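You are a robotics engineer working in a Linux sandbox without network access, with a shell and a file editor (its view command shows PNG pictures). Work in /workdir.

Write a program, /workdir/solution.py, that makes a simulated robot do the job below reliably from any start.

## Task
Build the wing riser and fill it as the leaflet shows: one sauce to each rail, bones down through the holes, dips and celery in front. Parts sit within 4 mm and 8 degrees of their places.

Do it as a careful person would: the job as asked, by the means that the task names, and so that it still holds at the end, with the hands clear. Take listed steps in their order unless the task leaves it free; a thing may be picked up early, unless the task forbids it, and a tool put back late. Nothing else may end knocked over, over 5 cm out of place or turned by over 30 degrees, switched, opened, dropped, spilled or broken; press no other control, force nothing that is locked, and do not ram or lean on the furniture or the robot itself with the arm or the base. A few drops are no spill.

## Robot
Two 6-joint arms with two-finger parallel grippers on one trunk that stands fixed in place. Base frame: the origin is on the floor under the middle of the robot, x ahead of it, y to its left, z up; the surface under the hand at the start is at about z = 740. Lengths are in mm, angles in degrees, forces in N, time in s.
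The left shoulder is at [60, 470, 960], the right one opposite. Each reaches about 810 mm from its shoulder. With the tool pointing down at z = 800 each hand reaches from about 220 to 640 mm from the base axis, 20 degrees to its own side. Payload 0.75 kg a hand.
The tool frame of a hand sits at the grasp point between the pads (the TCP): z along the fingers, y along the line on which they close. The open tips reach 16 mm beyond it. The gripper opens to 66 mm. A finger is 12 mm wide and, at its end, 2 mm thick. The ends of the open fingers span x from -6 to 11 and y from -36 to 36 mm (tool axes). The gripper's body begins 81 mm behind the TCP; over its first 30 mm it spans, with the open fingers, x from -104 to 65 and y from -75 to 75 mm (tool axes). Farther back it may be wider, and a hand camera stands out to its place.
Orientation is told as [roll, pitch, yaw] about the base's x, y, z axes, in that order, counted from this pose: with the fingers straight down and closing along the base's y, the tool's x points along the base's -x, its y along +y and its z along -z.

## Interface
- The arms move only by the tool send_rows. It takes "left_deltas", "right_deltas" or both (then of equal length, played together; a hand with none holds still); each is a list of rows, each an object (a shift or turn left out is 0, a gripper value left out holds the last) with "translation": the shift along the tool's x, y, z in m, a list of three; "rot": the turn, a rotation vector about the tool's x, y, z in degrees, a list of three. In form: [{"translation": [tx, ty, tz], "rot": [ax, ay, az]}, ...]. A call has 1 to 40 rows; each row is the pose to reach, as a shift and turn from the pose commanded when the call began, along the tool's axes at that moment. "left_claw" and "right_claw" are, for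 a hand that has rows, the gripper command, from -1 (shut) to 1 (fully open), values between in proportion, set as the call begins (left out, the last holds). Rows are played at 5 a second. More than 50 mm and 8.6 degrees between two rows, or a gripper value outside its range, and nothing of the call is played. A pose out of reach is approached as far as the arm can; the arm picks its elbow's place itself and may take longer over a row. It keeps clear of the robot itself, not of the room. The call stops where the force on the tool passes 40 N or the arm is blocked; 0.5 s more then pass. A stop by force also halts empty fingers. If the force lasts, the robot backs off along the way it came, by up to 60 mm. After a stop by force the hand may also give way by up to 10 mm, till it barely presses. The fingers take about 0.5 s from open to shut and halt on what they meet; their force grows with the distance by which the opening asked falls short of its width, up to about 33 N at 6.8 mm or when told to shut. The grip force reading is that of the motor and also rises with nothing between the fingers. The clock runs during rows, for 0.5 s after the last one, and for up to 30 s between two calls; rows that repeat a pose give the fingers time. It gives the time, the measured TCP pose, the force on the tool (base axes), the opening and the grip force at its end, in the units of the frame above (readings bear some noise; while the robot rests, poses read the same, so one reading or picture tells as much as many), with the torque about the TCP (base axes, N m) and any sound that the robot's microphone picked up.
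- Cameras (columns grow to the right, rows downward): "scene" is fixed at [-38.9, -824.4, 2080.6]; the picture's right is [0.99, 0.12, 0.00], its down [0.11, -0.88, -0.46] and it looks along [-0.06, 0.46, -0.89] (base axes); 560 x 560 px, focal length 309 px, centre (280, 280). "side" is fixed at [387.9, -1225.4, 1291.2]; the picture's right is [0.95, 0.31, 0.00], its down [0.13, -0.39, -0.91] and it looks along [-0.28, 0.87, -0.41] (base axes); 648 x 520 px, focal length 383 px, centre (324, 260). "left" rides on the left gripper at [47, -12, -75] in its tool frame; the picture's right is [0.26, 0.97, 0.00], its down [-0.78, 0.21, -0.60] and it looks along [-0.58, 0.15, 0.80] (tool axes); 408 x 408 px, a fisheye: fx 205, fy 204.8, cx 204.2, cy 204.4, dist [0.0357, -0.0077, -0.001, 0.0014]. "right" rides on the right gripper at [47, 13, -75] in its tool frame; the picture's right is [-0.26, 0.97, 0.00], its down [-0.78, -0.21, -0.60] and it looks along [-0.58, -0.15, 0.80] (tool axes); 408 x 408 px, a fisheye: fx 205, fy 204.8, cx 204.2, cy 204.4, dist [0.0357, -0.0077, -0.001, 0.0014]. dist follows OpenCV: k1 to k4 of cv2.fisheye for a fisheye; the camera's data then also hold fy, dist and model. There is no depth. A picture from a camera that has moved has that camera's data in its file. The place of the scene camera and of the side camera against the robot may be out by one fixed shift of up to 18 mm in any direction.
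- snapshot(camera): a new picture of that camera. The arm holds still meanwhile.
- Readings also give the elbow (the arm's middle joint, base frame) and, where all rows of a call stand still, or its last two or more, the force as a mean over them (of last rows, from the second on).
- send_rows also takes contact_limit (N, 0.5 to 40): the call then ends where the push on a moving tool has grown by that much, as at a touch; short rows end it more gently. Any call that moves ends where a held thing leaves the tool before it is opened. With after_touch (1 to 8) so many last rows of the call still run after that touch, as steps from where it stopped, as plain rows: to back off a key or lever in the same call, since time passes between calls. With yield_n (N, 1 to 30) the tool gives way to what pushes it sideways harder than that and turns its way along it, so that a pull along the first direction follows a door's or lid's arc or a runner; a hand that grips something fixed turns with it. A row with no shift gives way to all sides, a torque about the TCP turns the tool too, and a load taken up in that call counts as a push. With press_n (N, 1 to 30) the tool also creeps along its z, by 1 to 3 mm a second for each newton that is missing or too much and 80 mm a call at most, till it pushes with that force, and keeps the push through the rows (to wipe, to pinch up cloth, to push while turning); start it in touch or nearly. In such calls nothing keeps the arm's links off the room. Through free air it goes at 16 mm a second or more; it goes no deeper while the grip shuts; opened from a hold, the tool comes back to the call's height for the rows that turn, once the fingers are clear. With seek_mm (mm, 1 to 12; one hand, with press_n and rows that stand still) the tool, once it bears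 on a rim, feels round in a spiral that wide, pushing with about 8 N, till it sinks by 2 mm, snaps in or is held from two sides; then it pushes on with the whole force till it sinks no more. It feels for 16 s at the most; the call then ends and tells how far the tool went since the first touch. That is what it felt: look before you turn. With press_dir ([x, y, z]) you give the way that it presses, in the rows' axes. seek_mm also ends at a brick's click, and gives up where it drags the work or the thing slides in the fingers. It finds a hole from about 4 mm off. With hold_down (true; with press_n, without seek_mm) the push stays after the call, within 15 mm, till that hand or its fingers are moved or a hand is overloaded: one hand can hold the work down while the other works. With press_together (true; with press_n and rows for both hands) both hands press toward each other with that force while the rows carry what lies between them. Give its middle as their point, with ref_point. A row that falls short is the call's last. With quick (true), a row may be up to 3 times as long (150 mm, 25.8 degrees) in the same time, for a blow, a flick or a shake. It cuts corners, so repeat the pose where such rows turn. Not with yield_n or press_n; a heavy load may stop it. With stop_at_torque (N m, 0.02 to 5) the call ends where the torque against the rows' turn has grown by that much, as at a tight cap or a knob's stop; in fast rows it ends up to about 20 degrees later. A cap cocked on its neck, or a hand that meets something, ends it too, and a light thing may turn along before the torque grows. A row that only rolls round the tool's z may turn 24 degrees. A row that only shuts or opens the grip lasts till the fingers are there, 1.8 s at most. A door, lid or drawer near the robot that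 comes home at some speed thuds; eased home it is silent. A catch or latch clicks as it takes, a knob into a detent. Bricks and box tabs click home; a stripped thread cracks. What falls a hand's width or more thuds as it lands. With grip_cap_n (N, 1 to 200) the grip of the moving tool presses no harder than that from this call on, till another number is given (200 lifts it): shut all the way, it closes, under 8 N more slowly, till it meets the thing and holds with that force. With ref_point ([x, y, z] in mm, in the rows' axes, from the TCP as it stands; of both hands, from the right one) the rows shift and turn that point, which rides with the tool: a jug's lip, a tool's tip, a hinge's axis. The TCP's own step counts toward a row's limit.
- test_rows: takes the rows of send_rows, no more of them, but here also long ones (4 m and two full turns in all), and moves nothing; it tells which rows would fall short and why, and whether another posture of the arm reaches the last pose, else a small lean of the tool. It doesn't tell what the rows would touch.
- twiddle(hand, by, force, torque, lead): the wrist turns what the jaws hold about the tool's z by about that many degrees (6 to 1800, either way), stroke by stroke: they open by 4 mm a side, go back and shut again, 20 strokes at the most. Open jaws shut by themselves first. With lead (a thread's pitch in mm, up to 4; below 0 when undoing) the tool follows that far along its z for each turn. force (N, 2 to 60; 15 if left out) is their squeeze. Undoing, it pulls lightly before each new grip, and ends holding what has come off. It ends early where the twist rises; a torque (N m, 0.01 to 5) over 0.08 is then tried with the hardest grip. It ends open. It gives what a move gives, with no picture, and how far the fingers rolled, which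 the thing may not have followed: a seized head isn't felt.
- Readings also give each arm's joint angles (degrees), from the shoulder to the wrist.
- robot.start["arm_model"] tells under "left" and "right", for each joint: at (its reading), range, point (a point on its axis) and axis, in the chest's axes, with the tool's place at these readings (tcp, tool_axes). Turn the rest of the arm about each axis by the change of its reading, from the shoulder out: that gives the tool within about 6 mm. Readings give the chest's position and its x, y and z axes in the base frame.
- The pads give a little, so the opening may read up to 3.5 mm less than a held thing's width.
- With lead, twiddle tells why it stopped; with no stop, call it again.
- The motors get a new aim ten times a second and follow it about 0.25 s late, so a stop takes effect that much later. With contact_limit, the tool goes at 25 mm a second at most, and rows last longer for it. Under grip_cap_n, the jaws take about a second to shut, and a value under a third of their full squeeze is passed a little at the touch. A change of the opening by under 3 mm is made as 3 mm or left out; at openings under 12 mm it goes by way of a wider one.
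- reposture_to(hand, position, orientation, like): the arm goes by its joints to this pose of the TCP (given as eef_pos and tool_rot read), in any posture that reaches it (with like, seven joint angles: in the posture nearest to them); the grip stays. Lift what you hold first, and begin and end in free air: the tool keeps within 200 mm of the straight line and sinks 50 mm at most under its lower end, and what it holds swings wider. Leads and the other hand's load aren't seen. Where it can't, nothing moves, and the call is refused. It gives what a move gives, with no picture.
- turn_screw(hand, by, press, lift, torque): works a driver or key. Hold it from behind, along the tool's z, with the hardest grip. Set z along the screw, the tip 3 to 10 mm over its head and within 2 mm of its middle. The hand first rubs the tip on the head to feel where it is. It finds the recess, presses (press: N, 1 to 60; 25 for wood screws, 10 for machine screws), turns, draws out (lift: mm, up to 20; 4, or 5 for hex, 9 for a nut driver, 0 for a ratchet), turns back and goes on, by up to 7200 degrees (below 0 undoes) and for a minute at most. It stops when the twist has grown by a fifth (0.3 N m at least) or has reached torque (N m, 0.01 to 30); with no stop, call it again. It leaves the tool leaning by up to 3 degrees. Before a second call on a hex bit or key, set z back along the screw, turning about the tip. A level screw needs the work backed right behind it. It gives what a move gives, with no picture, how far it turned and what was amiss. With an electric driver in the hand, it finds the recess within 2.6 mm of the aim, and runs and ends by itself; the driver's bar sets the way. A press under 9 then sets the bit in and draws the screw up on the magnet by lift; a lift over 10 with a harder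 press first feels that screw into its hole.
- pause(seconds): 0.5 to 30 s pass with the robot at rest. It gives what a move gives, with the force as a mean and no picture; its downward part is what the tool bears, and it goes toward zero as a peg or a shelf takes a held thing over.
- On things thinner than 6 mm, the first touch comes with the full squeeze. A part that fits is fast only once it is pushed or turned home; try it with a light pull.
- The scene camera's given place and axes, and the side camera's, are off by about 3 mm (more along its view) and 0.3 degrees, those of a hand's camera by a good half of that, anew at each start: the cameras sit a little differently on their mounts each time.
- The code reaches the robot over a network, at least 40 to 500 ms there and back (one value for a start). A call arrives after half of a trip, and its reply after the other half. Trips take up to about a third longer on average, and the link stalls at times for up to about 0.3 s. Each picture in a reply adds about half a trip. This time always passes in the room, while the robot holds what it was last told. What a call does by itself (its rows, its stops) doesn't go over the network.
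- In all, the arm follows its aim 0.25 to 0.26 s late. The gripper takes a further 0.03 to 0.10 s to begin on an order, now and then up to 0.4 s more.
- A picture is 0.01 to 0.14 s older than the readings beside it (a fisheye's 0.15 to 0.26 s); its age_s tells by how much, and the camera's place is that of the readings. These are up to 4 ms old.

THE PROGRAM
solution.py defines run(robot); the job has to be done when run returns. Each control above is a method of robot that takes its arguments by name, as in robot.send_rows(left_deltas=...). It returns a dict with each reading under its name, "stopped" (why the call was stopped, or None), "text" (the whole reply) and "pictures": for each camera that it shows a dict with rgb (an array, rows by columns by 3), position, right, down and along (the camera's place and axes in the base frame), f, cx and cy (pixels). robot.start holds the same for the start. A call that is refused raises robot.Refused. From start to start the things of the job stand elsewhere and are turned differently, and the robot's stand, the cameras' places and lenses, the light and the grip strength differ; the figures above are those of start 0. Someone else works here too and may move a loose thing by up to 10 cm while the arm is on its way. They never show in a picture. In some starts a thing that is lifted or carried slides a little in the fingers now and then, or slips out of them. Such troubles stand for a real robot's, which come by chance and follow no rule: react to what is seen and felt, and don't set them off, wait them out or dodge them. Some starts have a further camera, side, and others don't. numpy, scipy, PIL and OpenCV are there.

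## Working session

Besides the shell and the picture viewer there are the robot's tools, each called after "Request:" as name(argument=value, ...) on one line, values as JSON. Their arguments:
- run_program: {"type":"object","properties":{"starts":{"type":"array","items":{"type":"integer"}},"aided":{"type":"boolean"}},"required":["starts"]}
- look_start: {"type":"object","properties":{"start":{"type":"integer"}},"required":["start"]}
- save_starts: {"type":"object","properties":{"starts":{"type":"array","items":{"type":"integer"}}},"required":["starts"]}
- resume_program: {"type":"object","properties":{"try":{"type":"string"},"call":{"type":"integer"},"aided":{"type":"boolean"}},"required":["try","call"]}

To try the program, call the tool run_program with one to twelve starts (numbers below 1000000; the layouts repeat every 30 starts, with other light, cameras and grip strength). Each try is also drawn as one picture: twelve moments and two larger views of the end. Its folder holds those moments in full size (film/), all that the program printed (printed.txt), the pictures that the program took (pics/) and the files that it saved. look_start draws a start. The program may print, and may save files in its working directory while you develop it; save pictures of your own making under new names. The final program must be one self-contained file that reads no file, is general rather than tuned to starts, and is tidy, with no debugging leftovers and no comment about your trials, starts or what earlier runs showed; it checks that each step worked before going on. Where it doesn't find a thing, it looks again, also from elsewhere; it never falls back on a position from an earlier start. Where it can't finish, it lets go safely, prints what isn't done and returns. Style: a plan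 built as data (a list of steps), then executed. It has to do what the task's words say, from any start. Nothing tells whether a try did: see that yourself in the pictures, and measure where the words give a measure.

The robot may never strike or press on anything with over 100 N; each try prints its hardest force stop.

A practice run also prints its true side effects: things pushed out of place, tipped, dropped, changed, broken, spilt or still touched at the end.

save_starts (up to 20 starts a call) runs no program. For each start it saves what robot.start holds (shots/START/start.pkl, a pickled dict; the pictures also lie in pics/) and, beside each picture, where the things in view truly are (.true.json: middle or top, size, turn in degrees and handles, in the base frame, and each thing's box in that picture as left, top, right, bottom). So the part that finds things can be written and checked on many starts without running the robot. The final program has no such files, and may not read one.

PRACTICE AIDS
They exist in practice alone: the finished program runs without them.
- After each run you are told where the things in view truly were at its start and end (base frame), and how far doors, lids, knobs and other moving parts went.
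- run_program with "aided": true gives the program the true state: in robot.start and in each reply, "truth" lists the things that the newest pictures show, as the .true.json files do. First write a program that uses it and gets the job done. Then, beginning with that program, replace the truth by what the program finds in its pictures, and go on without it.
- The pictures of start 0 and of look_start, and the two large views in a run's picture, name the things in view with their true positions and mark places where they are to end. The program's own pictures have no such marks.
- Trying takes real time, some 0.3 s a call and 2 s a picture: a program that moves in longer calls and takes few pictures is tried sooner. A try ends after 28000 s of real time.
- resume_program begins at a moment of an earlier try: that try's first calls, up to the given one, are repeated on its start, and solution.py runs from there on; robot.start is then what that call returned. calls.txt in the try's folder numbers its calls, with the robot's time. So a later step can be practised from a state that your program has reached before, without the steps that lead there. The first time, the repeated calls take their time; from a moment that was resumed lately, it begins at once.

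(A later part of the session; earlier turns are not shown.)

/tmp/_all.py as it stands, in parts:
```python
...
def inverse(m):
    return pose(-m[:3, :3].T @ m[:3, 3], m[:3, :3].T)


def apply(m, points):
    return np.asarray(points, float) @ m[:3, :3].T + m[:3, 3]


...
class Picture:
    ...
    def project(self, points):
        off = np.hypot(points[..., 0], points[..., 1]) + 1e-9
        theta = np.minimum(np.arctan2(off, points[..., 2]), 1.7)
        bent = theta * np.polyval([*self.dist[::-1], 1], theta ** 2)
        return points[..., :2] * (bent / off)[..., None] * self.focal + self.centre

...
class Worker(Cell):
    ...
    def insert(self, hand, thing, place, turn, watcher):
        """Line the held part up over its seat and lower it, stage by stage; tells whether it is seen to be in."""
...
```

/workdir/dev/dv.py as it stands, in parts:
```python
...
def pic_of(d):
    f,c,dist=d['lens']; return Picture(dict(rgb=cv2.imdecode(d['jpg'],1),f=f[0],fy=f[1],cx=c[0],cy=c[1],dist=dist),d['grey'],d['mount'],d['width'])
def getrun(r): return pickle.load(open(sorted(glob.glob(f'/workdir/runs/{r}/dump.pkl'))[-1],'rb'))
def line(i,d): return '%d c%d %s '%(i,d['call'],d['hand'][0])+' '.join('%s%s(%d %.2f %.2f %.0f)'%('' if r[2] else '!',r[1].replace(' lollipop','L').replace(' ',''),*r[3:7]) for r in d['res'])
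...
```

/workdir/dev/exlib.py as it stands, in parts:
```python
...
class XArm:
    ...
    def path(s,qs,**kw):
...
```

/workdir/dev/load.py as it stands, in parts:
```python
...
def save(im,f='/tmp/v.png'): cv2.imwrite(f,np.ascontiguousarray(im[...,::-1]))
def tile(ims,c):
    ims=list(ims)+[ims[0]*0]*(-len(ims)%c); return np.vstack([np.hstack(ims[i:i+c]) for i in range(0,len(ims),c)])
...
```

```bash
cd /workdir; cat src/j_finder.py; cat dev/dv.py dev/load.py dev/ed.py
```

```text
# ---------------------------------------------------------------- finding the parts

# How each kind lies at the start, and how closely: tilts and turn, then shifts.
LYING = {
    "board": (pose(Z * (TABLE + BOARD_THICKNESS)), (0.03, 0.03, 6, 25, 25, 0.2)),
    "pan": (pose(Z * TRAY), (0.3, 0.3, 2.5, 4, 4, 1)),
    "side": (pose(Z * TRAY), (0.7, 0.7, 3, 5, 5, 1)),
    "rail": (pose(Z * (TRAY + 8)), (0.3, 0.3, 2, 4, 4, 1)),
    "lollipop": (pose(Z * (TRAY + MEAT_RADIUS), Y * 85), (0.1, 2, 6, 4, 4, 1)),
    "cup": (pose(Z * TRAY), (0.2, 0.2, 0.1, 4, 4, 1)),
    "celery": (pose(Z * TRAY), (2, 0.5, 6, 4, 4, 1)),
}
# How a part may lie on any flat top after a fall or a move.
RESTING = {"side": [pose(), pose(Z * 4.5, X * 90), pose(Z * 4.5, X * -90)], "lollipop": [pose(Z * MEAT_RADIUS, Y * 101)]}
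ASTRAY = (7, 7, 5, 6, 6, 7)
PARTS = ([("pan", None)] + [("rail", None)] * 3 + [("side", None)] * 2 + [("cup", colour) for colour in ("red", "green", "pale")]
         + [("lollipop", colour) for colour in ("yellow", "brown", "red")] * 3 + [("celery", None)] * 2)
TALLEST = 125.0
BETWEEN_VIEWS = spread_of(0.8, 0.8, 0.8, 2.5, 2.5, 2.5)
View = namedtuple("View", "hand joints picture camera top")


@functools.lru_cache(None)
def shape_of(kind, colour=None):
    return board_shape() if kind == "board" else KINDS[kind].shape(*[colour] * bool(colour))


class TopView:
    """A picture's cues, thrown onto the plane of the trays."""
    STEP, HALF = 1.5, 330

    def __init__(self, picture, camera, middle):
        self.eye, self.corner = camera[:3, 3], middle[:2] - self.HALF
        line = np.arange(0, 2 * self.HALF, self.STEP)
        grid = np.dstack([*np.meshgrid(line + self.corner[0], line + self.corner[1]), np.full((len(line),) * 2, TRAY)])
        pixels = picture.project(apply(inverse(camera), grid))
        clear = lookup(picture.clear, pixels) > 0.99
        clear[[0, -1]] = clear[:, [0, -1]] = False
        self.cues = np.where(clear, [cv2.GaussianBlur(lookup(cue, pixels), (0, 0), 0.8) for cue in picture.cues], np.nan)

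    def read(self, cue, points, shifts):
        """The cues at these points under each of these level shifts; NaN where the picture doesn't show them."""
        scale = (self.eye[2] - TRAY) / np.maximum(self.eye[2] - points[:, 2], 20) / self.STEP
        cells = [np.clip(((points[:, k] - self.eye[k] + shifts[:, k, None]) * scale + (self.eye[k] - self.corner[k]) / self.STEP
                          + 0.5).astype(np.int32), 0, self.cues.shape[1] - 1) for k in (1, 0)]
        return self.cues[cue, cells[0], cells[1]]

    def contrast(self, shape, where, shifts, slack):
        """How well the shape's outline parts its colours from the rest, under each of these shifts."""
        index, outward = shape.outline(apply(inverse(where), self.eye))
        scores = []
        for cue in np.unique(shape.cue[index]):
            if CUES[cue] != "any" and (CUES[cue] != "light" or shape.rim.all()):
                own = np.flatnonzero(shape.cue[index] == cue)
                own = own[::len(own) // 36 + 1]
                inner, outer = (self.read(cue, apply(where, shape.points[index[own]] + way * outward[own]), shifts)
                                for way in (-slack, slack))
                step = np.clip(inner - outer, -0.5, 1)
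                scores.append(np.nansum(step, 1) / np.maximum(np.isfinite(step).sum(1), 0.75 * len(own)))
        return np.min(scores, 0) if scores else np.zeros(len(shifts))

    def proposals(self, thing, lying, slack=3.0, reach=160):
        """Poses at which a thing may lie like this, the likeliest first."""
        shape, found = thing.shape, []
        turns = KINDS[thing.kind].turns if thing.kind in ("pan", "rail", "celery", "cup") else 1
        yaws = np.arange(0, 360 / turns, 1.8 * slack / shape.radius / RAD)
        main, heart = np.bincount(shape.cue[shape.cue != CUES.index("any")]).argmax(), apply(lying, shape.heart)
        line = np.arange(-40, 40, 1.3 * slack)
        near = np.dstack(np.meshgrid(line, line)).reshape(-1, 2)
        for tile in itertools.product(np.arange(-reach, reach + 1, 80), repeat=2):
            spot = np.r_[self.corner + self.HALF + tile, 0]
            shifts = near[(self.read(main, spot + heart + AROUND, near) > 0.5).sum(1) >= 2]
            for yaw in yaws if len(shifts) else ():
                where = pose(spot, Z * yaw) @ lying
                scores = self.contrast(shape, where, shifts, slack)
                found += [(scores[k], shifted(where, np.r_[shifts[k], 0])) for k in np.argsort(-scores)[:12] if scores[k] > 0.3]
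        kept = []
        for _, where in sorted(found, key=lambda entry: -entry[0]):
            if all(np.linalg.norm(where[:3, 3] - other[:3, 3]) > 7 * slack or where[:3, 0] @ other[:3, 0] < -0.85 and turns == 1
                   for other in kept):
                kept.append(where)
                yield where


class Finder(Worker):
    """Finds the board and the parts, and finds again what has gone from its place."""

    def __init__(self, robot):
        super().__init__(robot)
        self.board = self.world.create("board", shape_of("board"))
        self.missing = [self.world.create(kind, shape_of(kind, colour), colour) for kind, colour in PARTS]

    def survey(self, hand, spot, swing, distance=280.0):
        """Take a picture of a spot from above, leaning away from the shoulder and swung round by so much."""
        way = unit(0.55 * heading(bearing(spot - shoulder(hand)) + swing) - Z)
        self.floor = TABLE + TALLEST
        try:
            return self.go_and_see(hand, spot, distance, lambda ways: 6 * ways @ way) and self.picture(hand)
        finally:
            self.floor = TABLE

    def suppose(self, thing, where, sigmas):
        """Start the thing off at a pose found in a picture."""
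        self.world.put(thing, None, where, level_spread(where, sigmas))

    def spot_board(self, hand, picture, spot):
        """Look for the board's outline, then for the turn at which its grooves and pockets fit."""
        world, fits, (lying, sigmas) = self.world, [], LYING["board"]
        for where in itertools.islice(TopView(picture, world.camera(hand), spot).proposals(self.board, lying, slack=10), 1):
            for quarter in range(4):
                self.suppose(self.board, where @ pose(turn=Z * 90 * quarter), sigmas)
                fit = world.compare(hand, picture, self.board)[0]
                fits.append((fit.edges * fit.seen, fit.edges, self.board.local))
        fits.sort(key=lambda fit: -fit[0])
        if fits and fits[0][0] > max(150, 1.25 * fits[1][0]) and fits[0][1] > 0.66:
            self.suppose(self.board, fits[0][2], sigmas)
            world.things.append(self.board)

    def find_board(self, hands, first_spot=(520, 20)):
        """Find the board, and calibrate the arms by looking at it from several sides."""
        world = self.world
        for hand in hands:
            spots, good = itertools.cycle([first_spot, (500, 130), (500, -100), (430, 20), (620, 20)]), 0
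            for swing in (0, -70, 70, -30, 30, 0, -90, 90, -50, 50):
                known = self.board in world.things
                spot = world.where(self.board)[:3, 3] - Y * SIDE[hand] * 30 + 5 * Z if known else np.r_[next(spots), TABLE]
                picture = self.survey(hand, spot, swing, 240 if good else 300)
                if picture and not known:
                    self.spot_board(hand, picture, spot)
                good += bool(picture) and self.board in world.things and world.observe(hand, picture, self.board, edges=0.62)[1]
                if good == 4:
                    break
            self.rest(hand)
            if good < 2:
                raise Trouble(f"the {hand} camera doesn't find the board")
        self.board.views = 3

    def overlaps(self, shape, where):
        """Whether a part here would take up another's room; on the board and in the pan it may lie."""
        cloud = apply(where, shape.cloud)
        return any((other.shape.distance(apply(inverse(self.world.where(other)), cloud))
                    < (-5 if other.kind in ("board", "pan") else 1)).mean() > 0.12 for other in self.world.things)

    def view(self, hand, picture, spot):
        """Check the known things against a picture, and keep it for the search."""
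        world = self.world
        for thing in sorted(world.things, key=lambda thing: -thing.views):
            if np.linalg.norm(world.where(thing)[:3, 3] - world.camera(hand)[:3, 3]) < 420:
                fit, good = world.observe(hand, picture, thing, edges=0.55, inside=0.65)
                good = good or self.catch_up(hand, picture, thing)
                thing.views = min(thing.views + 1, 3) if good else thing.views - (fit.seen > 25)
        return View(hand, world.joints[hand], picture, world.camera(hand), TopView(picture, world.camera(hand), spot))

    def fit(self, view, thing, where, spread):
        back = inverse(view.camera)
        return match(view.picture, thing.shape, back @ where, [(s, back @ at) for s, at in self.world.bodies(view.hand)], spread)

    def support(self, views, thing, where):
        """How many edge samples speak for this pose in all the pictures, less those against; 0 if it doesn't convince."""
        fits = [fit for view in views for fit in [self.fit(view, thing, where, BETWEEN_VIEWS)] if fit.seen > 15]
        seen, edges, inside = np.reshape([(fit.seen, fit.edges, fit.inside) for fit in fits], (-1, 3)).T
        if ((edges > 0.65) & (inside > 0.7)).sum() < 2 or seen @ edges < 0.6 * seen.sum() or seen @ inside < 0.7 * seen.sum():
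            return 0
        return seen @ (edges - 0.3 - 2 * (1 - inside))

    def fuse(self, views, thing, where, sigmas):
        """The pose near this one that suits the pictures best, taking them in turn; None if the first doesn't show it."""
        spread = level_spread(where, sigmas)
        for view in views:
            fit = self.fit(view, thing, where, spread + BETWEEN_VIEWS / 4)
            if fit.seen > 20 and fit.edges > 0.55 and fit.inside > 0.7:
                damping = np.linalg.inv(np.eye(6) + fit.information @ BETWEEN_VIEWS / 4)
                pull = (fit.information + np.linalg.inv(spread + BETWEEN_VIEWS / 4)) @ fit.twist
                spread = np.linalg.inv(np.linalg.inv(spread) + damping @ fit.information)
                where = where @ small_pose(spread @ damping @ pull)
            elif view is views[0]:
                return None
        return where

    def ways_to_lie(self, thing):
        """How a part that has left its tray may lie: on the counter, on the board or on the riser."""
        tops = [TABLE + 2, TABLE + BOARD_THICKNESS]
        if thing.kind in ("rail", "lollipop") and any(other.step and other.kind == "side" for other in self.world.things):
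            tops += [tops[1] + top - GROOVE_DEPTH + RAIL_THICKNESS for top in STEP_TOPS]
        return [(shifted(rest, Z * top), ASTRAY) for top in tops for rest in RESTING.get(thing.kind, [pose()])]

    def guesses(self, views, wanted, astray):
        """Lists of poses, each with its sigmas, at which parts of one sort seem to be; the likelier list comes first."""
        thing = wanted[0]
        turns = [views[k:] + views[:k] for k in range(len(views))]
        yield [(self.fuse(order, thing, where, ASTRAY), ASTRAY) for each in wanted for where in each.hunches for order in turns]
        for lying, sigmas in [LYING[thing.kind]] + self.ways_to_lie(thing) * astray:
            yield [(self.fuse(order if sigmas is ASTRAY else order[:1], thing, where, sigmas), sigmas) for order in turns
                   for where in itertools.islice((where for where in itertools.islice(order[0].top.proposals(thing, lying), 12)
                                                  if not self.overlaps(thing.shape, where)), 4)]

    def search(self, views, astray):
        """Give up the loose things that the pictures contradict, and look in them for the missing ones."""
        world, new = self.world, []
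        for thing in [thing for thing in world.things if thing.views <= 0 and not thing.step and thing is not self.board]:
            self.forget(thing)
        for sort in dict.fromkeys((thing.kind, thing.colour) for thing in self.missing):
            wanted = [thing for thing in self.missing if (thing.kind, thing.colour) == sort]
            for guesses in self.guesses(views, wanted, astray):
                guesses = [guess for guess in guesses if guess[0] is not None]
                while wanted and guesses:
                    scores = [self.support(views, wanted[0], where) for where, _ in guesses]
                    if max(scores) <= 0:
                        break
                    new.append(wanted.pop())
                    self.suppose(new[-1], *guesses[np.argmax(scores)])
                    self.missing.remove(new[-1])
                    world.things.append(new[-1])
                    guesses = [guess for guess in guesses if not self.overlaps(new[-1].shape, guess[0])]
                if not wanted:
                    break
        for view in views:
            now = world.joints[view.hand]
            world.moved(view.hand, view.joints)
            for thing in new:
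                thing.views += world.observe(view.hand, view.picture, thing, edges=0.6, inside=0.7)[1]
            world.moved(view.hand, now)

    def forget(self, thing, *hunches):
        """Count a part as missing, with poses at which it is worth looking for it first."""
        thing.hunches = [self.world.where(thing), *hunches]
        thing.parent, thing.step, thing.views = None, None, 0
        self.world.things.remove(thing)
        self.missing.append(thing)

    def look_over(self, hand, spots, swings, astray):
        pictures = ((self.survey(hand, spot, swing), spot) for spot, swing in zip(spots, swings))
        self.search([self.view(hand, picture, spot) for picture, spot in pictures if picture], astray)
        self.rest(hand)

    def find_parts(self, hands, astray=False):
        """Look over the counter on both sides of the board till every part has been seen twice."""
        world, middle = self.world, self.world.where(self.board)[1, 3]
        trays = [(430, 250), (600, 250), (600, 400), (430, 400), (500, 320)]
        rounds = [((0, 30, -30, 0, 60), trays), ((-50, -40, 40, 60, -70), trays),
                  ((0, 40, -40, 0, 70), [(400, 90), (620, 110), (660, 0), (400, 0), (500, 40)]),
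                  ((0, 0, 30, -30, 0), [(680, 200), (680, 380), (600, 540), (430, 540), (520, 480)]), ((70, 60, 0, -50, 0), trays)]
        for k, (swings, spots) in enumerate(rounds):
            for hand in hands:
                self.look_over(hand, [np.array([x, middle - SIDE[hand] * y, TRAY + 10]) for x, y in spots], swings, astray or k > 0)
                if not self.missing and all(thing.views > 1 for thing in world.things if not thing.step):
                    return

    def find_trays(self):
        """Place the trays by the parts that lie on them."""
        self.fixtures = []
        for kind, axis in (("rail", 0), ("lollipop", 2)):
            poses = np.array([self.world.where(thing) for thing in self.world.things if thing.kind == kind])
            if len(poses):
                yaw = np.median([bearing(way * np.sign(way[0])) for way in poses[:, :3, axis]])
                middle = pose([*np.median(poses[:, :2, 3], axis=0), TABLE], Z * yaw)
                self.fixtures += [(shape, middle @ at) for shape, at in FIXTURES[kind]]

    def free_hands(self, spot):
        """The empty hands, brought to rest; the one nearer to the spot comes first."""
        hands = sorted((hand for hand in SIDE if not self.world.held(hand)), key=lambda hand: np.linalg.norm(shoulder(hand) - spot))
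        for hand in hands:
            self.rest(hand)
        return hands

    def find_board_again(self):
        spot = self.world.where(self.board)[:3, 3]
        hands = self.free_hands(spot)
        self.world.things.remove(self.board)
        try:
            self.find_board(hands[:1], spot[:2])
        finally:
            if self.board not in self.world.things:
                self.world.things.append(self.board)

    def find_again(self, thing):
        """Search about the place from which a part has gone, then the whole counter."""
        world, spot = self.world, np.r_[thing.hunches[0][:2, 3], TRAY + 10]
        hands = self.free_hands(spot)
        for other in world.things:
            if np.linalg.norm(world.where(other)[:3, 3] - spot) < 200:
                other.views = 1
        for hand, swings in zip(hands * 2, [(0, -50, 50, 25), (-25, 80, -80, 0)]):
            self.look_over(hand, [spot + 40 * heading(90 * k + swings[0]) for k in range(4)], swings, astray=True)
            if not self.missing:
                return
        self.find_parts(hands, astray=True)
# dv.py RUN idx... : overlays from dump.pkl ; no idx: list
from load import *
import functools
@functools.lru_cache(None)
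def shp(k,c): return board_shape() if k=='board' else KINDS[k].shape(*([c] if c else []))
def pic_of(d):
    f,c,dist=d['lens']; return Picture(dict(rgb=cv2.imdecode(d['jpg'],1),f=f[0],fy=f[1],cx=c[0],cy=c[1],dist=dist),d['grey'],d['mount'],d['width'])
def getrun(r): return pickle.load(open(sorted(glob.glob(f'/workdir/runs/{r}/dump.pkl'))[-1],'rb'))
def line(i,d): return '%d c%d %s '%(i,d['call'],d['hand'][0])+' '.join('%s%s(%d %.2f %.2f %.0f)'%('' if r[2] else '!',r[1].replace(' lollipop','L').replace(' ',''),*r[3:7]) for r in d['res'])
if __name__=='__main__':
    D=getrun(sys.argv[1]); a=sys.argv[2:]
    if a and ':' in a[0]:
        lo,hi=a[0].split(':')
        for i in range(len(D))[int(lo or 0):int(hi or 9999)]: print(line(i,D[i]))
    else:
        ims=[]; s=1.25 if len(a)>2 else 2
        for i in map(int,a):
            d=D[i]; print(line(i,d)); p=pic_of(d); im=overlay(p,[(shp(k,c),M) for k,c,M in d['things']],s)[::-1,::-1].copy(); cv2.putText(im,str(i),(3,14),0,.5,(255,255,0),1); ims.append(im)
        save(tile(ims,min(3,len(ims))))
import glob,os,pickle,sys
_src=''.join(open(f).read() for f in sorted(glob.glob('/workdir/src/[a-z]_*.py')))
open('/tmp/_all.py','w').write(_src)
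exec(compile(_src,'/tmp/_all.py','exec'))
np.set_printoptions(precision=2,suppress=True,linewidth=170)
def save(im,f='/tmp/v.png'): cv2.imwrite(f,np.ascontiguousarray(im[...,::-1]))
def tile(ims,c):
    ims=list(ims)+[ims[0]*0]*(-len(ims)%c); return np.vstack([np.hstack(ims[i:i+c]) for i in range(0,len(ims),c)])
def read_tool(r,h): return pose(r[h+'_eef_pos'],Rotation.from_euler('xyz',r[h+'_tool_rot'],degrees=True).as_matrix()@FINGERS_DOWN)
def read_q(r,h): return solve(h,read_tool(r,h))
def cam_pose(p):
    U,_,V=np.linalg.svd(np.c_[p['right'],p['down'],p['along']]); return pose(p['position'],U@V)
def things(r):
    t=r['truth']; return t['things'] if isinstance(t,dict) else t
def overlay(pic,bodies,s=2,color=(0,255,0),im=None):
    if im is None:
        im=cv2.resize(pic.rgb,None,fx=s,fy=s,interpolation=cv2.INTER_CUBIC)
        c,_=cv2.findContours(cv2.resize(pic.clear,None,fx=s,fy=s).astype(np.uint8),cv2.RETR_LIST,cv2.CHAIN_APPROX_NONE); cv2.drawContours(im,c,-1,(0,120,255),1)
    for i,(sh,M) in enumerate(bodies):
        o=Outline(pic,sh,M,bodies[:i]+bodies[i+1:],np.eye(6)*.01)
        if o.count>=6:
            for u in o.pixels: cv2.circle(im,tuple(np.round(((u+.5)*s-.5)*16).astype(int).tolist()),10 if s>1.5 else 4,color,-1,cv2.LINE_AA,4)
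    return im
def new_world(st):
    return World({h:inverse(read_tool(st,h))@cam_pose(st['pictures'][h]) for h in SIDE},{h:read_q(st,h) for h in SIDE})
def greys(st): return {h:grey_point(st['pictures'][h]['rgb']) for h in SIDE}

def make_shape(k,c): return board_shape() if k=='board' else KINDS[k].shape(*([c] if c else []))
def restore(run,i=-1):
    S=pickle.load(open(sorted(glob.glob(f'/workdir/runs/{run}/states.pkl'))[-1],'rb'))[i]
    W=World(S['mounts'],S['joints']); W.errors=S['errors']; W.widths=S['widths']
    for k,c,p,l,st in S['things']: t=W.add(k,make_shape(k,c),c); t.local=l; t.step=Step(*st) if st else None
    for t,(k,c,p,l,st) in zip(W.things,S['things']): t.parent=W.things[p] if isinstance(p,int) else p
    for t,e in zip(W.things,S.get('extra',[])): t.views,t.grip,t.origin=e; t.grip=Grip(*t.grip) if isinstance(t.grip,tuple) else Grip(None,t.grip,(t.grip or 0)+12,0)
    W.covariance=S['cov']
    for t,st in zip(W.things,S.get('states',[])): t.states=st
    job=Job.__new__(Job); job.world=W; job.back=S['back']; job.floor=TABLE; job.fixtures=list(zip([s for k in FIXTURES for s,_ in FIXTURES[k]],S.get('fixtures',[]))); job.board=[t for t in W.things if t.kind=='board'][0]; job.missing=[]; job.front=S.get('front',300); job.todo=[Step(*s) for s in S['todo']]
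    for k,c,st,h,o in S.get('missing',[]): t=Thing(k,make_shape(k,c),st,c); t.hunches=h; t.origin=o; job.missing.append(t)
    for t,m in zip(W.things,S.get('misses',[])): t.misses=m
    return job

def _add(W,k,sh,c=None): t=W.create(k,sh,c); W.things.append(t); return t
World.add=_add
def sub(p,a,b):
    p='/workdir/'+(p if '/' in p else 'src/'+p); s=open(p).read(); assert s.count(a)>=1,(p,a); open(p,'w').write(s.replace(a,b))
def cut(p,a,z,b):
    "replace from a up to (not including) z; z None = end"
    p='/workdir/'+(p if '/' in p else 'src/'+p); s=open(p).read(); i=s.index(a); j=len(s) if z is None else s.index(z,i+1); open(p,'w').write(s[:i]+b+s[j:])
```

```bash
cd /workdir; sed -n 1,140p src/b_shapes.py
```

```text
# ---------------------------------------------------------------- the parts' shapes

CUES = ("walnut", "wood", "light", "yellow", "brown", "red", "bone", "green", "pale", "any")
BOX, BALL, DRUM = range(3)


class Shape:
    """Edge samples for the cameras, and solids for occlusion and clearance.

    A sample is a point with the normals of its two faces and the colour cue of its inside.
    It counts where it lies on the outline; a rim counts whenever its first face is in view.
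    """

    def __init__(self, roughness=0.15, heart=0.0, hollow=False):
        self.roughness, self.heart, self.hollow = roughness, heart * Z, hollow
        self.samples, self.solids = [], []

    def sample(self, point, first, second, cue, rim=False):
        self.samples.append([*point, *unit(first), *unit(second), CUES.index(cue), rim])

    def line(self, a, b, first, second, cue, rim=False, step=3.0):
        a, b = np.array(a, float), np.array(b, float)
        length = np.linalg.norm(b - a)
        for t in np.linspace(2, length - 2, max(int(length / step), 1)):
            self.sample(a + (b - a) * t / length, first, second, cue, rim)

    def prism(self, outline, u, v, low, high, cue, step=3.0):
        """An anticlockwise outline in the plane of u and v, drawn out along their cross product."""
        w = np.cross(u, v)
        corners = [a * u + b * v for a, b in outline]
        ends = corners[1:] + corners[:1]
        normals = [np.cross(b - a, w) for a, b in zip(corners, ends)]
        for i, (a, b) in enumerate(zip(corners, ends)):
            self.line(a + low * w, b + low * w, -w, normals[i], cue, step=step)
            self.line(a + high * w, b + high * w, w, normals[i], cue, step=step)
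            if np.cross(normals[i - 1], normals[i]) @ w > 0:
                self.line(a + low * w, a + high * w, normals[i - 1], normals[i], cue, step=step)

    def lathe(self, foot, profile, cue, around=24, step=3.0):
        """An upright body of revolution; the profile lists (radius, height) from the bottom up."""
        profile = np.array(profile, float)
        spans = np.diff(profile, axis=0)
        normals = unit(spans[:, ::-1] * [1, -1])
        half = 180 / around
        for a in np.arange(around) * 2 * half:
            def lift(flat, off=0.0):
                return flat[0] * heading(a + off) + flat[1] * Z
            for i, span in enumerate(spans):
                if i and normals[i - 1, 0] * normals[i, 1] > normals[i - 1, 1] * normals[i, 0]:
                    self.sample(foot + lift(profile[i]), lift(normals[i - 1]), lift(normals[i]), cue)
                count = int(round(abs(span[1]) / step))
                for t in (np.arange(count) + 0.5) / max(count, 1):
                    self.sample(foot + lift(profile[i] + t * span), lift(normals[i], -half), lift(normals[i], half), cue)

    def round_hole(self, centre, radius, count):
        for a in np.arange(count) * 360 / count:
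            self.sample(centre + radius * heading(a), Z, -heading(a), "light", rim=True)

    def square_hole(self, x0, x1, y0, y1, z):
        corners = np.array([[x0, y0, z], [x1, y0, z], [x1, y1, z], [x0, y1, z]])
        for a, b in zip(corners, np.roll(corners, -1, 0)):
            self.line(a, b, Z, np.cross(Z, b - a), "light", rim=True, step=4)

    def solid(self, low, high, form=BOX):
        """A box, or the ball or upright drum that fits it."""
        low, high = np.array(low, float), np.array(high, float)
        self.solids.append([*(low + high) / 2, *np.abs(high - low) / 2, form])

    def done(self):
        table, solids = np.array(self.samples).reshape(-1, 11), np.array(self.solids)
        self.points, self.first, self.second = table[:, :3], table[:, 3:6], table[:, 6:9]
        self.cue, self.rim = table[:, 9].astype(int), table[:, 10] > 0
        self.centres, self.halves, self.forms = solids[:, :3], solids[:, 3:6], solids[:, 6]
        self.cloud = self.points[np.unique(np.round(self.points / 5), axis=0, return_index=True)[1]]
        self.low, self.high = (self.centres - self.halves).min(0), (self.centres + self.halves).max(0)
        self.middle, self.radius = (self.low + self.high) / 2, np.linalg.norm(self.high - self.low) / 2
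        return self

    def outline(self, eye):
        """The samples that count as seen from here, and the way outward from each, across the line of sight."""
        view = unit(eye - self.points)
        a, b = (self.first * view).sum(1), (self.second * view).sum(1)
        index = np.flatnonzero(np.where(self.rim, a > 0.2, a * b < 0))
        a, b = a[index, None], b[index, None]
        return index, unit((self.second[index] * a - self.first[index] * b) * np.sign(a))

    def distance(self, points):
        """How far each point lies outside the solids."""
        nearest = np.full(len(points), np.inf)
        for centre, half, form in zip(self.centres, self.halves, self.forms):
            d = np.abs(points - centre)
            if form == BALL:
                gap = np.linalg.norm(d, axis=1) * (1 - 1 / (np.linalg.norm(d / half, axis=1) + 1e-9))
            else:
                d = d - half if form == BOX else np.c_[np.hypot(d[:, 0], d[:, 1]), d[:, 2]] - half[1:]
                gap = np.linalg.norm(np.maximum(d, 0), axis=1) + np.minimum(d.max(1), 0)
            nearest = np.minimum(nearest, gap)
        return nearest


def rectangle(x, y):
    return [(-x, -y), (x, -y), (x, y), (-x, y)]


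# The board's frame lies in the middle of its top, with x to its back.  The other frames lie
# under the middle of the part, but a lollipop's is in its meat, with the bone along -z.
BOARD_THICKNESS = 20.0
RISER_X, GROOVE_Y, GROOVE_DEPTH = 40.0, 98.0, 12.0
FRONT_X, POCKET_PITCH, POCKET_DEPTH, CELERY_Y = -78.0, 62.0, 4.0, 115.0
STEP_RUN, STEP_TOPS, PEG_HEIGHT = 46.0, (61.6, 81.6, 101.6), 15.4
RAIL_THICKNESS, HOLE_PITCH = 10.0, 58.0
PAN_HEIGHT = 16.0
MEAT_RADIUS, MEAT_SEAT, BONE_END = 17.3, 20.7, 64.3
CUP_HEIGHT = 31.8
TRAY = TABLE + 4


def board_shape():
    s = Shape()
    s.prism(rectangle(120, 135), X, Y, -BOARD_THICKNESS, 0, "walnut", step=4)
    for side in (-1, 1):
        s.square_hole(RISER_X - 69.7, RISER_X + 69.7, side * GROOVE_Y - 5.35, side * GROOVE_Y + 5.35, 0)
        s.square_hole(FRONT_X - 37.2, FRONT_X + 37.2, side * CELERY_Y - 11.65, side * CELERY_Y + 11.65, 0)
    for k in (-1, 0, 1):
        s.round_hole(np.array([FRONT_X, k * POCKET_PITCH, 0]), 22.7, 28)
    s.solid((-120, -135, -BOARD_THICKNESS), (120, 135, 0))
    return s.done()


def side_shape():
    s = Shape(heart=50)
    low, middle, high = STEP_TOPS
    s.prism([(-69, 0), (69, 0), (69, high), (23, high), (23, middle), (-23, middle), (-23, low), (-69, low)],
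            X, Z, -4.5, 4.5, "wood")
    for k, top in enumerate(STEP_TOPS):
        x = (k - 1) * STEP_RUN
        s.solid((x - 23, -4.5, 0), (x + 23, 4.5, top))
        s.solid((x - 4, -4, top), (x + 4, 4, top + PEG_HEIGHT), DRUM)
        s.lathe(np.array([x, 0, top]), [(4, 2), (4, 12), (2.8, 14.4), (0, 15.4)], "wood", around=12)
    return s.done()
```

```bash
cd /workdir; sed -n 140,280p src/b_shapes.py
```

```text
    return s.done()


def rail_shape():
    s = Shape(heart=RAIL_THICKNESS)
    s.prism(rectangle(18, 113), X, Y, 0, RAIL_THICKNESS, "wood")
    for k in (-1, 0, 1):
        s.round_hole(np.array([0, k * HOLE_PITCH, RAIL_THICKNESS]), 7.7, 16)
    for k in (-1, 1):
        s.round_hole(np.array([0, k * GROOVE_Y, RAIL_THICKNESS]), 4.75, 12)
    for k in (-1, 1):
        s.solid((k * 7.7, -113, 0), (k * 18, 113, RAIL_THICKNESS))
        s.solid((-18, k * 7.7, 0), (18, k * (HOLE_PITCH - 7.7), RAIL_THICKNESS))
        s.solid((-18, k * (HOLE_PITCH + 7.7), 0), (18, k * 113, RAIL_THICKNESS))
    return s.done()


def pan_shape():
    s = Shape(roughness=0.4)
    for k in (-1, 1):
        s.line((k * 65, -72, 15), (k * 65, 72, 15), Z, k * X, "light", rim=True)
        s.line((-52, k * 85, 15), (52, k * 85, 15), Z, k * Y, "light", rim=True)
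        s.solid((k * 63.5 - 1.5, -83, 0), (k * 63.5 + 1.5, 83, PAN_HEIGHT))
        s.solid((-63, k * 83.5 - 1.5, 0), (63, k * 83.5 + 1.5, PAN_HEIGHT))
    s.solid((-63, -83, 0), (63, 83, 1.5))
    return s.done()


def lollipop_shape(colour):
    s = Shape(roughness=0.6)
    s.lathe(np.zeros(3), [(5, -23), (10, -18.5), (13.5, -13.5), (16, -8), (MEAT_RADIUS, 0), (16.4, 6.5), (14, 11.5),
                          (9.5, 16.3), (4.5, 18.4), (0, 18.8)], colour)
    s.lathe(np.zeros(3), [(0, -BONE_END), (4.3, -63.7), (5.3, -60), (5.1, -56), (4.2, -51), (4.3, -25)], "bone", around=16)
    s.solid((-MEAT_RADIUS, -MEAT_RADIUS, -22), (MEAT_RADIUS, MEAT_RADIUS, 20), BALL)
    s.solid((-4.6, -4.6, -BONE_END), (4.6, 4.6, -18), DRUM)
    return s.done()


def cup_shape(colour):
    """Its glossy wall mirrors what is around, so only the rim and the dip go by colour."""
    s, cue = Shape(roughness=0.35, heart=25, hollow=True), "any" if colour == "pale" else colour
    s.lathe(np.zeros(3), [(0, 0), (20.7, 0), (23.4, 25)], "any", around=36, step=4)
    s.lathe(np.zeros(3), [(25, 29.8), (25, 30.6), (24.6, 31.4), (23.7, CUP_HEIGHT), (22.8, 31.4), (22.4, 30.6)], cue, around=45)
    for out in map(heading, range(0, 360, 8)):
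        s.sample(24.7 * out + 29.6 * Z, out, -Z, cue, rim=True)
        if colour == "pale":
            s.sample(20.9 * out + 25 * Z, Z + 0.3 * out, out, colour)
    s.solid((-23.5, -23.5, 0), (23.5, 23.5, CUP_HEIGHT), DRUM)
    return s.done()


def tray_shape(bearers):
    s = Shape()
    s.solid((-165, -140, 0), (165, 140, TRAY - TABLE))
    for k in (-1, 1):
        s.solid((k * 160, -140, 0), (k * 165, 140, 12))
        s.solid((-165, k * 135, 0), (165, k * 140, 12))
        if bearers:
            s.solid((-4, k * 64, 0), (152, k * 72, 12))
    return s.done()


def rests_shape():
    """What a lollipop lies on, in a frame on the tray under its meat, with the bone along -x."""
    s = Shape()
    s.solid((-53, -8, 0), (-47, 8, 9))
    for y in (-12.5, 12.5):
        s.solid((-8, y - 1.5, 0), (7, y + 1.5, 4))
    return s.done()


def celery_shape():
    s = Shape(roughness=0.4, heart=5)
    s.prism([(-4.5, 0), (4.5, 0), (9, 5), (9, 10), (-9, 10), (-9, 5)], Y, Z, -33, 33, "green")
    s.solid((-33, -8.5, 0), (33, 8.5, 9.5))
    return s.done()


# The hand in tool axes: sections of a finger (z, then x from and to, then y outward from the pad), and its boxes.
FINGER = np.array([(17, 0, 8, 0, 2.5), (0, -6, 11, 1, 8.5), (-33, -16, 18.5, 5, 21), (-41, -19, 25, 6, 27),
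                   (-53, -22, 26, 6, 27), (-81, -17, 19, 6, 27)])
HAND_BOXES = [((-27, -76, -102), (27, 76, -68)), ((25, -26, -98), (68, 26, -74)),
              ((-106, -23, -128), (-25, 23, -80)), ((-38, -38, -235), (38, 38, -102))]
OPEN = 66.0


def finger_section(z):
    return [np.interp(-z, -FINGER[:, 0], column) for column in FINGER[:, 1:].T]


def box_surface(low, high, step):
    lines = [np.linspace(a, b, int(np.ceil((b - a) / step)) + 1) for a, b in zip(low, high)]
    points = np.stack(np.meshgrid(*lines), -1).reshape(-1, 3)
    return points[((points == low) | (points == high)).any(1)]


def finger_surface(depths, step):
    return np.vstack([box_surface((x0, y0, z), (x1, y1, z), step) for z in depths for x0, x1, y0, y1 in [finger_section(z)]])


FINGER_POINTS = np.vstack([finger_surface(np.arange(17, -20, -4), 5), finger_surface(np.arange(-25, -70, -8), 11)])
BODY_OUTLINE = np.vstack([box_surface(*box, 60) for box in HAND_BOXES])
BODY_POINTS = np.vstack([box_surface(*box, step) for box, step in zip(HAND_BOXES, (11, 12, 12, 19))])


def hand_points(opening):
    finger = FINGER_POINTS + Y * opening / 2
    return np.vstack([finger, finger * [1, -1, 1], BODY_POINTS])


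@functools.lru_cache(None)
def hand_shape(opening):
    s = Shape()
    for box in HAND_BOXES:
        s.solid(*box)
    for side, (near, far) in itertools.product((-1, 1), [(17, 5), (5, -10), (-10, -25), (-25, -38), (-38, -68)]):
        x0, x1, y0, y1 = finger_section((near + 2 * far) / 3)
        s.solid((x0, side * (y0 + opening / 2), far), (x1, side * (y1 + opening / 2), near))
    return s.done()


def forearm_shape():
    s = Shape()
    s.solid((-36, -36, -FOREARM), (36, 36, 0), DRUM)
    s.done().cloud = box_surface((-28, -28, -FOREARM), (28, 28, 0), 30)
    return s


FOREARM_SHAPE = forearm_shape()

# The trays and the rests on them, from the counter under the middle rail and under the middle piece of meat.
FIXTURES = {
    "rail": [(tray_shape(bearers=True), pose((-74, 0, 0)))],
    "lollipop": [(tray_shape(bearers=False), pose((-21, -52, 0)))]
    + [(rests_shape(), pose((x, y, TRAY - TABLE))) for x in (-100, 0, 100) for y in (-60, 0, 60)],
}
```

```bash
cd /workdir; grep -n "" runs/021_start85/log.txt | head -70 | cut -c1-170; cat runs/021_start85/printed.txt | head; ls runs/021_start85
```

```text
1:  #0 c49 p13 t63 searched 9s  missing 14
2:  #1 c66 p18 t90 searched 5s  missing []
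3:#2 c68 p18 t98 cpu18 STEP 0 pan None
4:  c68 p18 t98 pick l cost 0.3 lean 30 at [-62.5   5.5  17.5]
5:    c78 p21 t112 took w2.5 f33.4 local [-0.  -0.3 -0.  -0.   0.  -0.4]
6:  #3 c80 p22 t113 put l cost 0.1 tilt 0
7:    c90 p26 t133 over w off [-0.6  1.4 11.4] rot [0.3 0.7 0.2] w2.5 F[-3.  2.  0.]
8:    c93 p28 t137 over w off [-0.3  0.8  7.9] rot [0.3 0.3 0.1] w2.5 F[-5.  3. -0.]
9:    c96 p30 t139 DOWN w off [ 1.7 -1.3  2.7] rot [ 1.3 -0.4  0.2] w2.5 F[-3.  4.  4.]
10:    c102 p34 t146 over w off [ 0.8 -0.4 15.1] rot [-0.2 -0.2  0.1] w2.5 F[-0.  1.  1.]
11:    c105 p36 t149 DOWN w off [ 0.9 -1.4  2.5] rot [ 1.1 -0.4  0.1] w2.5 F[-3.  3.  5.]
12:    c111 p40 t155 over w off [-0.6  0.2 11.9] rot [0.4 0.3 0. ] w2.5 F[-1.  1. -0.]
13:    c114 p42 t158 DOWN w off [ 0.3 -2.5  2.6] rot [ 0.8 -0.4 -0.1] w2.5 F[-3.  4.  6.]
14:    c120 p46 t164 over w off [-0.9  0.7  9.9] rot [0.3 0.7 0.1] w2.5 F[-3.  1. -0.]
15:    c123 p48 t168 over w off [ 1.4 -2.8 14.4] rot [-0.3 -0.7 -0.1] w2.5 F[ 0. -1.  1.]
16:    c126 p50 t172 over w off [-1.4 -0.2  8.1] rot [-0.1  0.5  0. ] w2.5 F[-2.  2.  1.]
17:    c129 p52 t176 over w off [ 1.4 -0.9 12.4] rot [-0.1 -0.2 -0. ] w2.5 F[-0. -0. -0.]
18:    c132 p54 t180 over w off [ 0.6  0.1 10.6] rot [ 0.  -0.1  0.1] w2.5 F[0. 0. 0.]
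19:    c135 p56 t183 DOWN w off [1.7 0.5 5.7] rot [ 2.  -0.9  0.4] w2.5 F[-4.  3.  7.]
20:  #4 c136 p56 t186 TROUBLE the pan doesn't go into its place
21:#5 c144 p58 t201 cpu23 STEP 0 pan None
22:  #6 c144 p58 t201 put l cost 0.8 tilt 0
23:    c153 p62 t211 over w off [-1.2 -0.3 12.1] rot [0.1 0.2 0. ] w2.5 F[-2.  1. -0.]
24:    c156 p64 t215 over w off [ 0.8 -0.3  8.4] rot [-0.4  0.2 -0. ] w2.5 F[-2.  1. -0.]
25:    c159 p66 t217 DOWN w off [1.9 0.2 3.7] rot [ 1.2 -0.6 -0. ] w2.5 F[-3.  1.  4.]
26:    c165 p70 t224 over w off [-1.6  1.6 11. ] rot [ 0.6  0.3 -0.1] w2.5 F[-5.  3.  0.]
27:    c168 p72 t227 over w off [-0.7  0.9  9.6] rot [ 0.5  0.2 -0.2] w2.5 F[-4.  3. -0.]
28:    c171 p74 t231 over w off [ 0.9 -0.6 11.3] rot [-0.1 -0.3  0.3] w2.5 F[-3.  1.  0.]
29:    c174 p76 t235 over w off [-0.6  2.8  8.1] rot [-0.3  0.   0.1] w2.5 F[-4.  3.  0.]
30:    c177 p78 t239 over w off [-1.  -0.8  9.4] rot [ 0.2  0.  -0.6] w2.5 F[-4.  3.  1.]
31:    c180 p80 t243 over w off [-0.1  1.5 12.2] rot [1.5 0.2 0.1] w2.5 F[-4.  4.  0.]
32:    c183 p82 t246 over w off [ 0.8  0.1 10.5] rot [ 0.3 -0.4  0.2] w2.5 F[-3.  2.  0.]
33:    c186 p84 t249 DOWN w off [ 1.7 -2.   5.5] rot [ 1.5 -0.5  0.1] w2.5 F[-8.  6.  8.]
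34:    c192 p88 t256 over w off [-0.2  1.5 12.1] rot [0.3 0.1 0.2] w2.5 F[-4.  3.  0.]
35:    c195 p90 t259 over w off [-0.9 -0.5 10.8] rot [0.  0.2 0.1] w2.5 F[-5.  3. -0.]
36:    c198 p92 t262 DOWN w off [ 1.7 -3.5  5.4] rot [ 1.3 -0.6 -0.1] w2.5 F[-6.  6.  8.]
37:    c204 p96 t269 over w off [-0.3 -0.7 11.7] rot [ 0.1  0.2 -0.1] w2.5 F[-4.  3.  0.]
38:    c207 p98 t272 DOWN w off [ 1.5 -2.3  4.7] rot [ 1.1 -0.4  0.1] w2.5 F[-5.  4.  5.]
39:  #7 c208 p98 t275 TROUBLE the pan doesn't go into its place
40:#8 c216 p100 t292 cpu29 STEP 0 pan None
41:  #9 c216 p100 t292 over cost 5.2 at [-62.5 -37.5  21. ]
42:    c232 p104 t313 took w2.5 f32.9 local [ 0.  -0.2  0.  -0.1  0.   2.6]
43:    c232 p104 t313 let go at w2.5
44:    c236 p106 t316 hold seen 1 of 2
45:  #10 c238 p106 t321 over cost 4.7 at [-62.5  38.4  15.1]
46:    c252 p110 t339 took w2.5 f32.7 local [-0.  -0.4  0.   0.8 -0.  -0.7]
47:    c252 p110 t339 let go at w2.5
48:    c256 p112 t342 hold seen 1 of 2
49:  #11 c258 p112 t348 over cost 2.7 at [-62.5 -22.1  16.4]
50:    c261 p113 t350 hold seen 0 of 1
51:  #12 c265 p114 t356 TROUBLE the pan is not where it was
52:    c272 p116 t368 hold seen 1 of 2
53:#13 c274 p116 t375 cpu32 STEP 0 pan None
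54:  #14 c274 p116 t375 TROUBLE no hand can bring the pan to its place
55:#15 c280 p118 t384 cpu33 STEP 0 pan None
56:  #16 c280 p118 t384 TROUBLE no hand can bring the pan to its place
57:    c284 p120 t389 hold seen 1 of 2
58:#17 c286 p120 t394 cpu33 STEP 0 pan None
59:  #18 c286 p120 t394 TROUBLE no hand can bring the pan to its place
60:    c290 p122 t399 hold seen 1 of 2
61:#19 c292 p122 t404 cpu34 STEP 0 pan None
62:  #20 c292 p122 t404 TROUBLE no hand can bring the pan to its place
63:#21 c298 p124 t414 cpu34 STEP 0 pan None
64:    c300 p124 t420 let go at w3.1
Stopped: no hand can bring the pan to its place.
Not done: pan, side, side, rail, rail, rail, yellow lollipop, yellow lollipop, yellow lollipop, brown lollipop, brown lollipop, brown lollipop, red lollipop, red lollipop, red lollipop, pale cup, red cup, green cup, celery, celery.
c306 p124 t432 cpu34 ["0:the pan doesn't go into its place", "0:the pan doesn't go into its place", '0:the pan is not where it was', '0:no hand can bring the pan to its place', '0:no hand can bring the pan to its place', '0:no hand can bring the pan to its place', '0:no hand can bring the pan to its place']
calls.txt
dump.pkl
film
film.png
log.txt
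pics
printed.txt
solution.py
states.pkl
```

```bash
cd /workdir/dev; python3 dv.py 021_start85 28 29 40 41 54 55
```

```text
28 c95 l !rail(0 0.00 0.00 0) board(166 0.81 0.99 0) pan(25 0.92 1.00 4) !yellowL(0 0.00 0.00 0) !redL(0 0.00 0.00 0)
29 c96 r !yellowL(0 0.00 0.00 0) board(283 0.72 1.00 0) pan(52 0.94 1.00 2) !brownL(0 0.00 0.00 0) !redL(0 0.00 0.00 0)
40 c113 l !rail(0 0.00 0.00 0) board(168 0.82 1.00 0) pan(22 0.95 1.00 0) !rail(0 0.00 0.00 0) !yellowL(0 0.00 0.00 0) !redL(6 0.83 0.97 1)
41 c114 r !yellowL(0 0.00 0.00 0) board(286 0.72 0.99 0) pan(51 0.96 1.00 1) !brownL(0 0.00 0.00 0) !redL(0 0.00 0.00 0)
54 c134 l !rail(0 0.00 0.00 0) board(170 0.82 1.00 3) pan(23 0.91 1.00 3) !rail(0 0.00 0.00 0) !yellowL(0 0.00 0.00 0) redL(13 0.62 0.99 0)
55 c135 r !yellowL(0 0.00 0.00 0) board(286 0.71 0.99 1) pan(51 0.96 1.00 5) !brownL(0 0.00 0.00 0) !redL(0 0.00 0.00 0)
```

View /tmp/v.png

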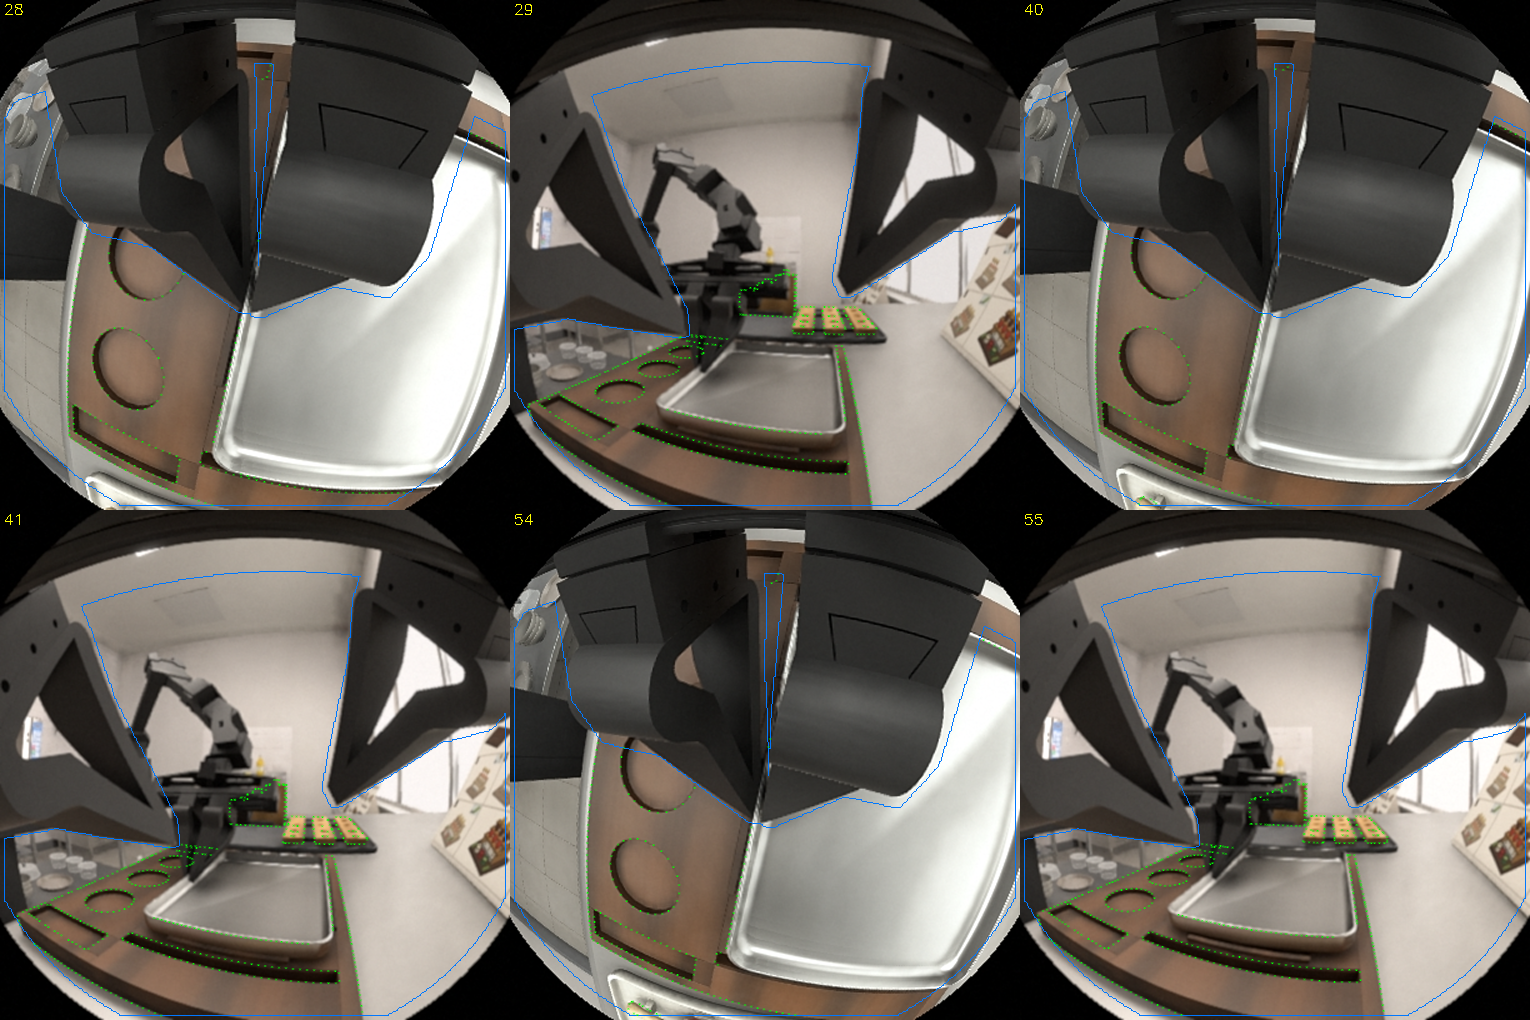

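```bash
cd /workdir/dev; cat > /tmp/rib.py <<'E'
import sys; sys.path.insert(0,'/workdir/dev')
from dv import *
D=getrun(sys.argv[1]); ims=[]
for i in map(int,sys.argv[2:]):
    d=D[i]; p=pic_of(d); B=[M for k,c,M in d['things'] if k=='board'][0]
    s=3.0; xs=np.arange(125,-60,-1/s); ys=np.arange(125,-125,-1/s)
    g=np.dstack([*np.meshgrid(xs,ys,indexing='ij'),np.zeros((len(xs),len(ys)))])
    px=p.project(apply(B,g)).astype(np.float32)
    im=cv2.remap(p.rgb,px[...,0],px[...,1],cv2.INTER_CUBIC)
    im=np.clip(im.astype(float)*1.6,0,255).astype(np.uint8)
    for x in range(-40,121,20): cv2.putText(im,str(x),(0,int((125-x)*s)+4),0,.4,(0,255,255),1); cv2.line(im,(25,int((125-x)*s)),(35,int((125-x)*s)),(0,255,255))
    for y in range(-100,101,20): cv2.putText(im,str(y),(int((125-y)*s)-10,12),0,.4,(0,255,255),1); cv2.line(im,(int((125-y)*s),15),(int((125-y)*s),25),(0,255,255))
    print(i,'eye in board',apply(inverse(B),np.zeros(3)))
    ims.append(im)
save(tile(ims,2))
E
python3 /tmp/rib.py 021_start85 1 2 5 6
```

```text
1 eye in board [ 18.45 168.49 277.2 ]
2 eye in board [-139.57  -23.79  279.41]
5 eye in board [-147.45  -33.38  282.34]
6 eye in board [  32.04 -175.76  277.32]
```

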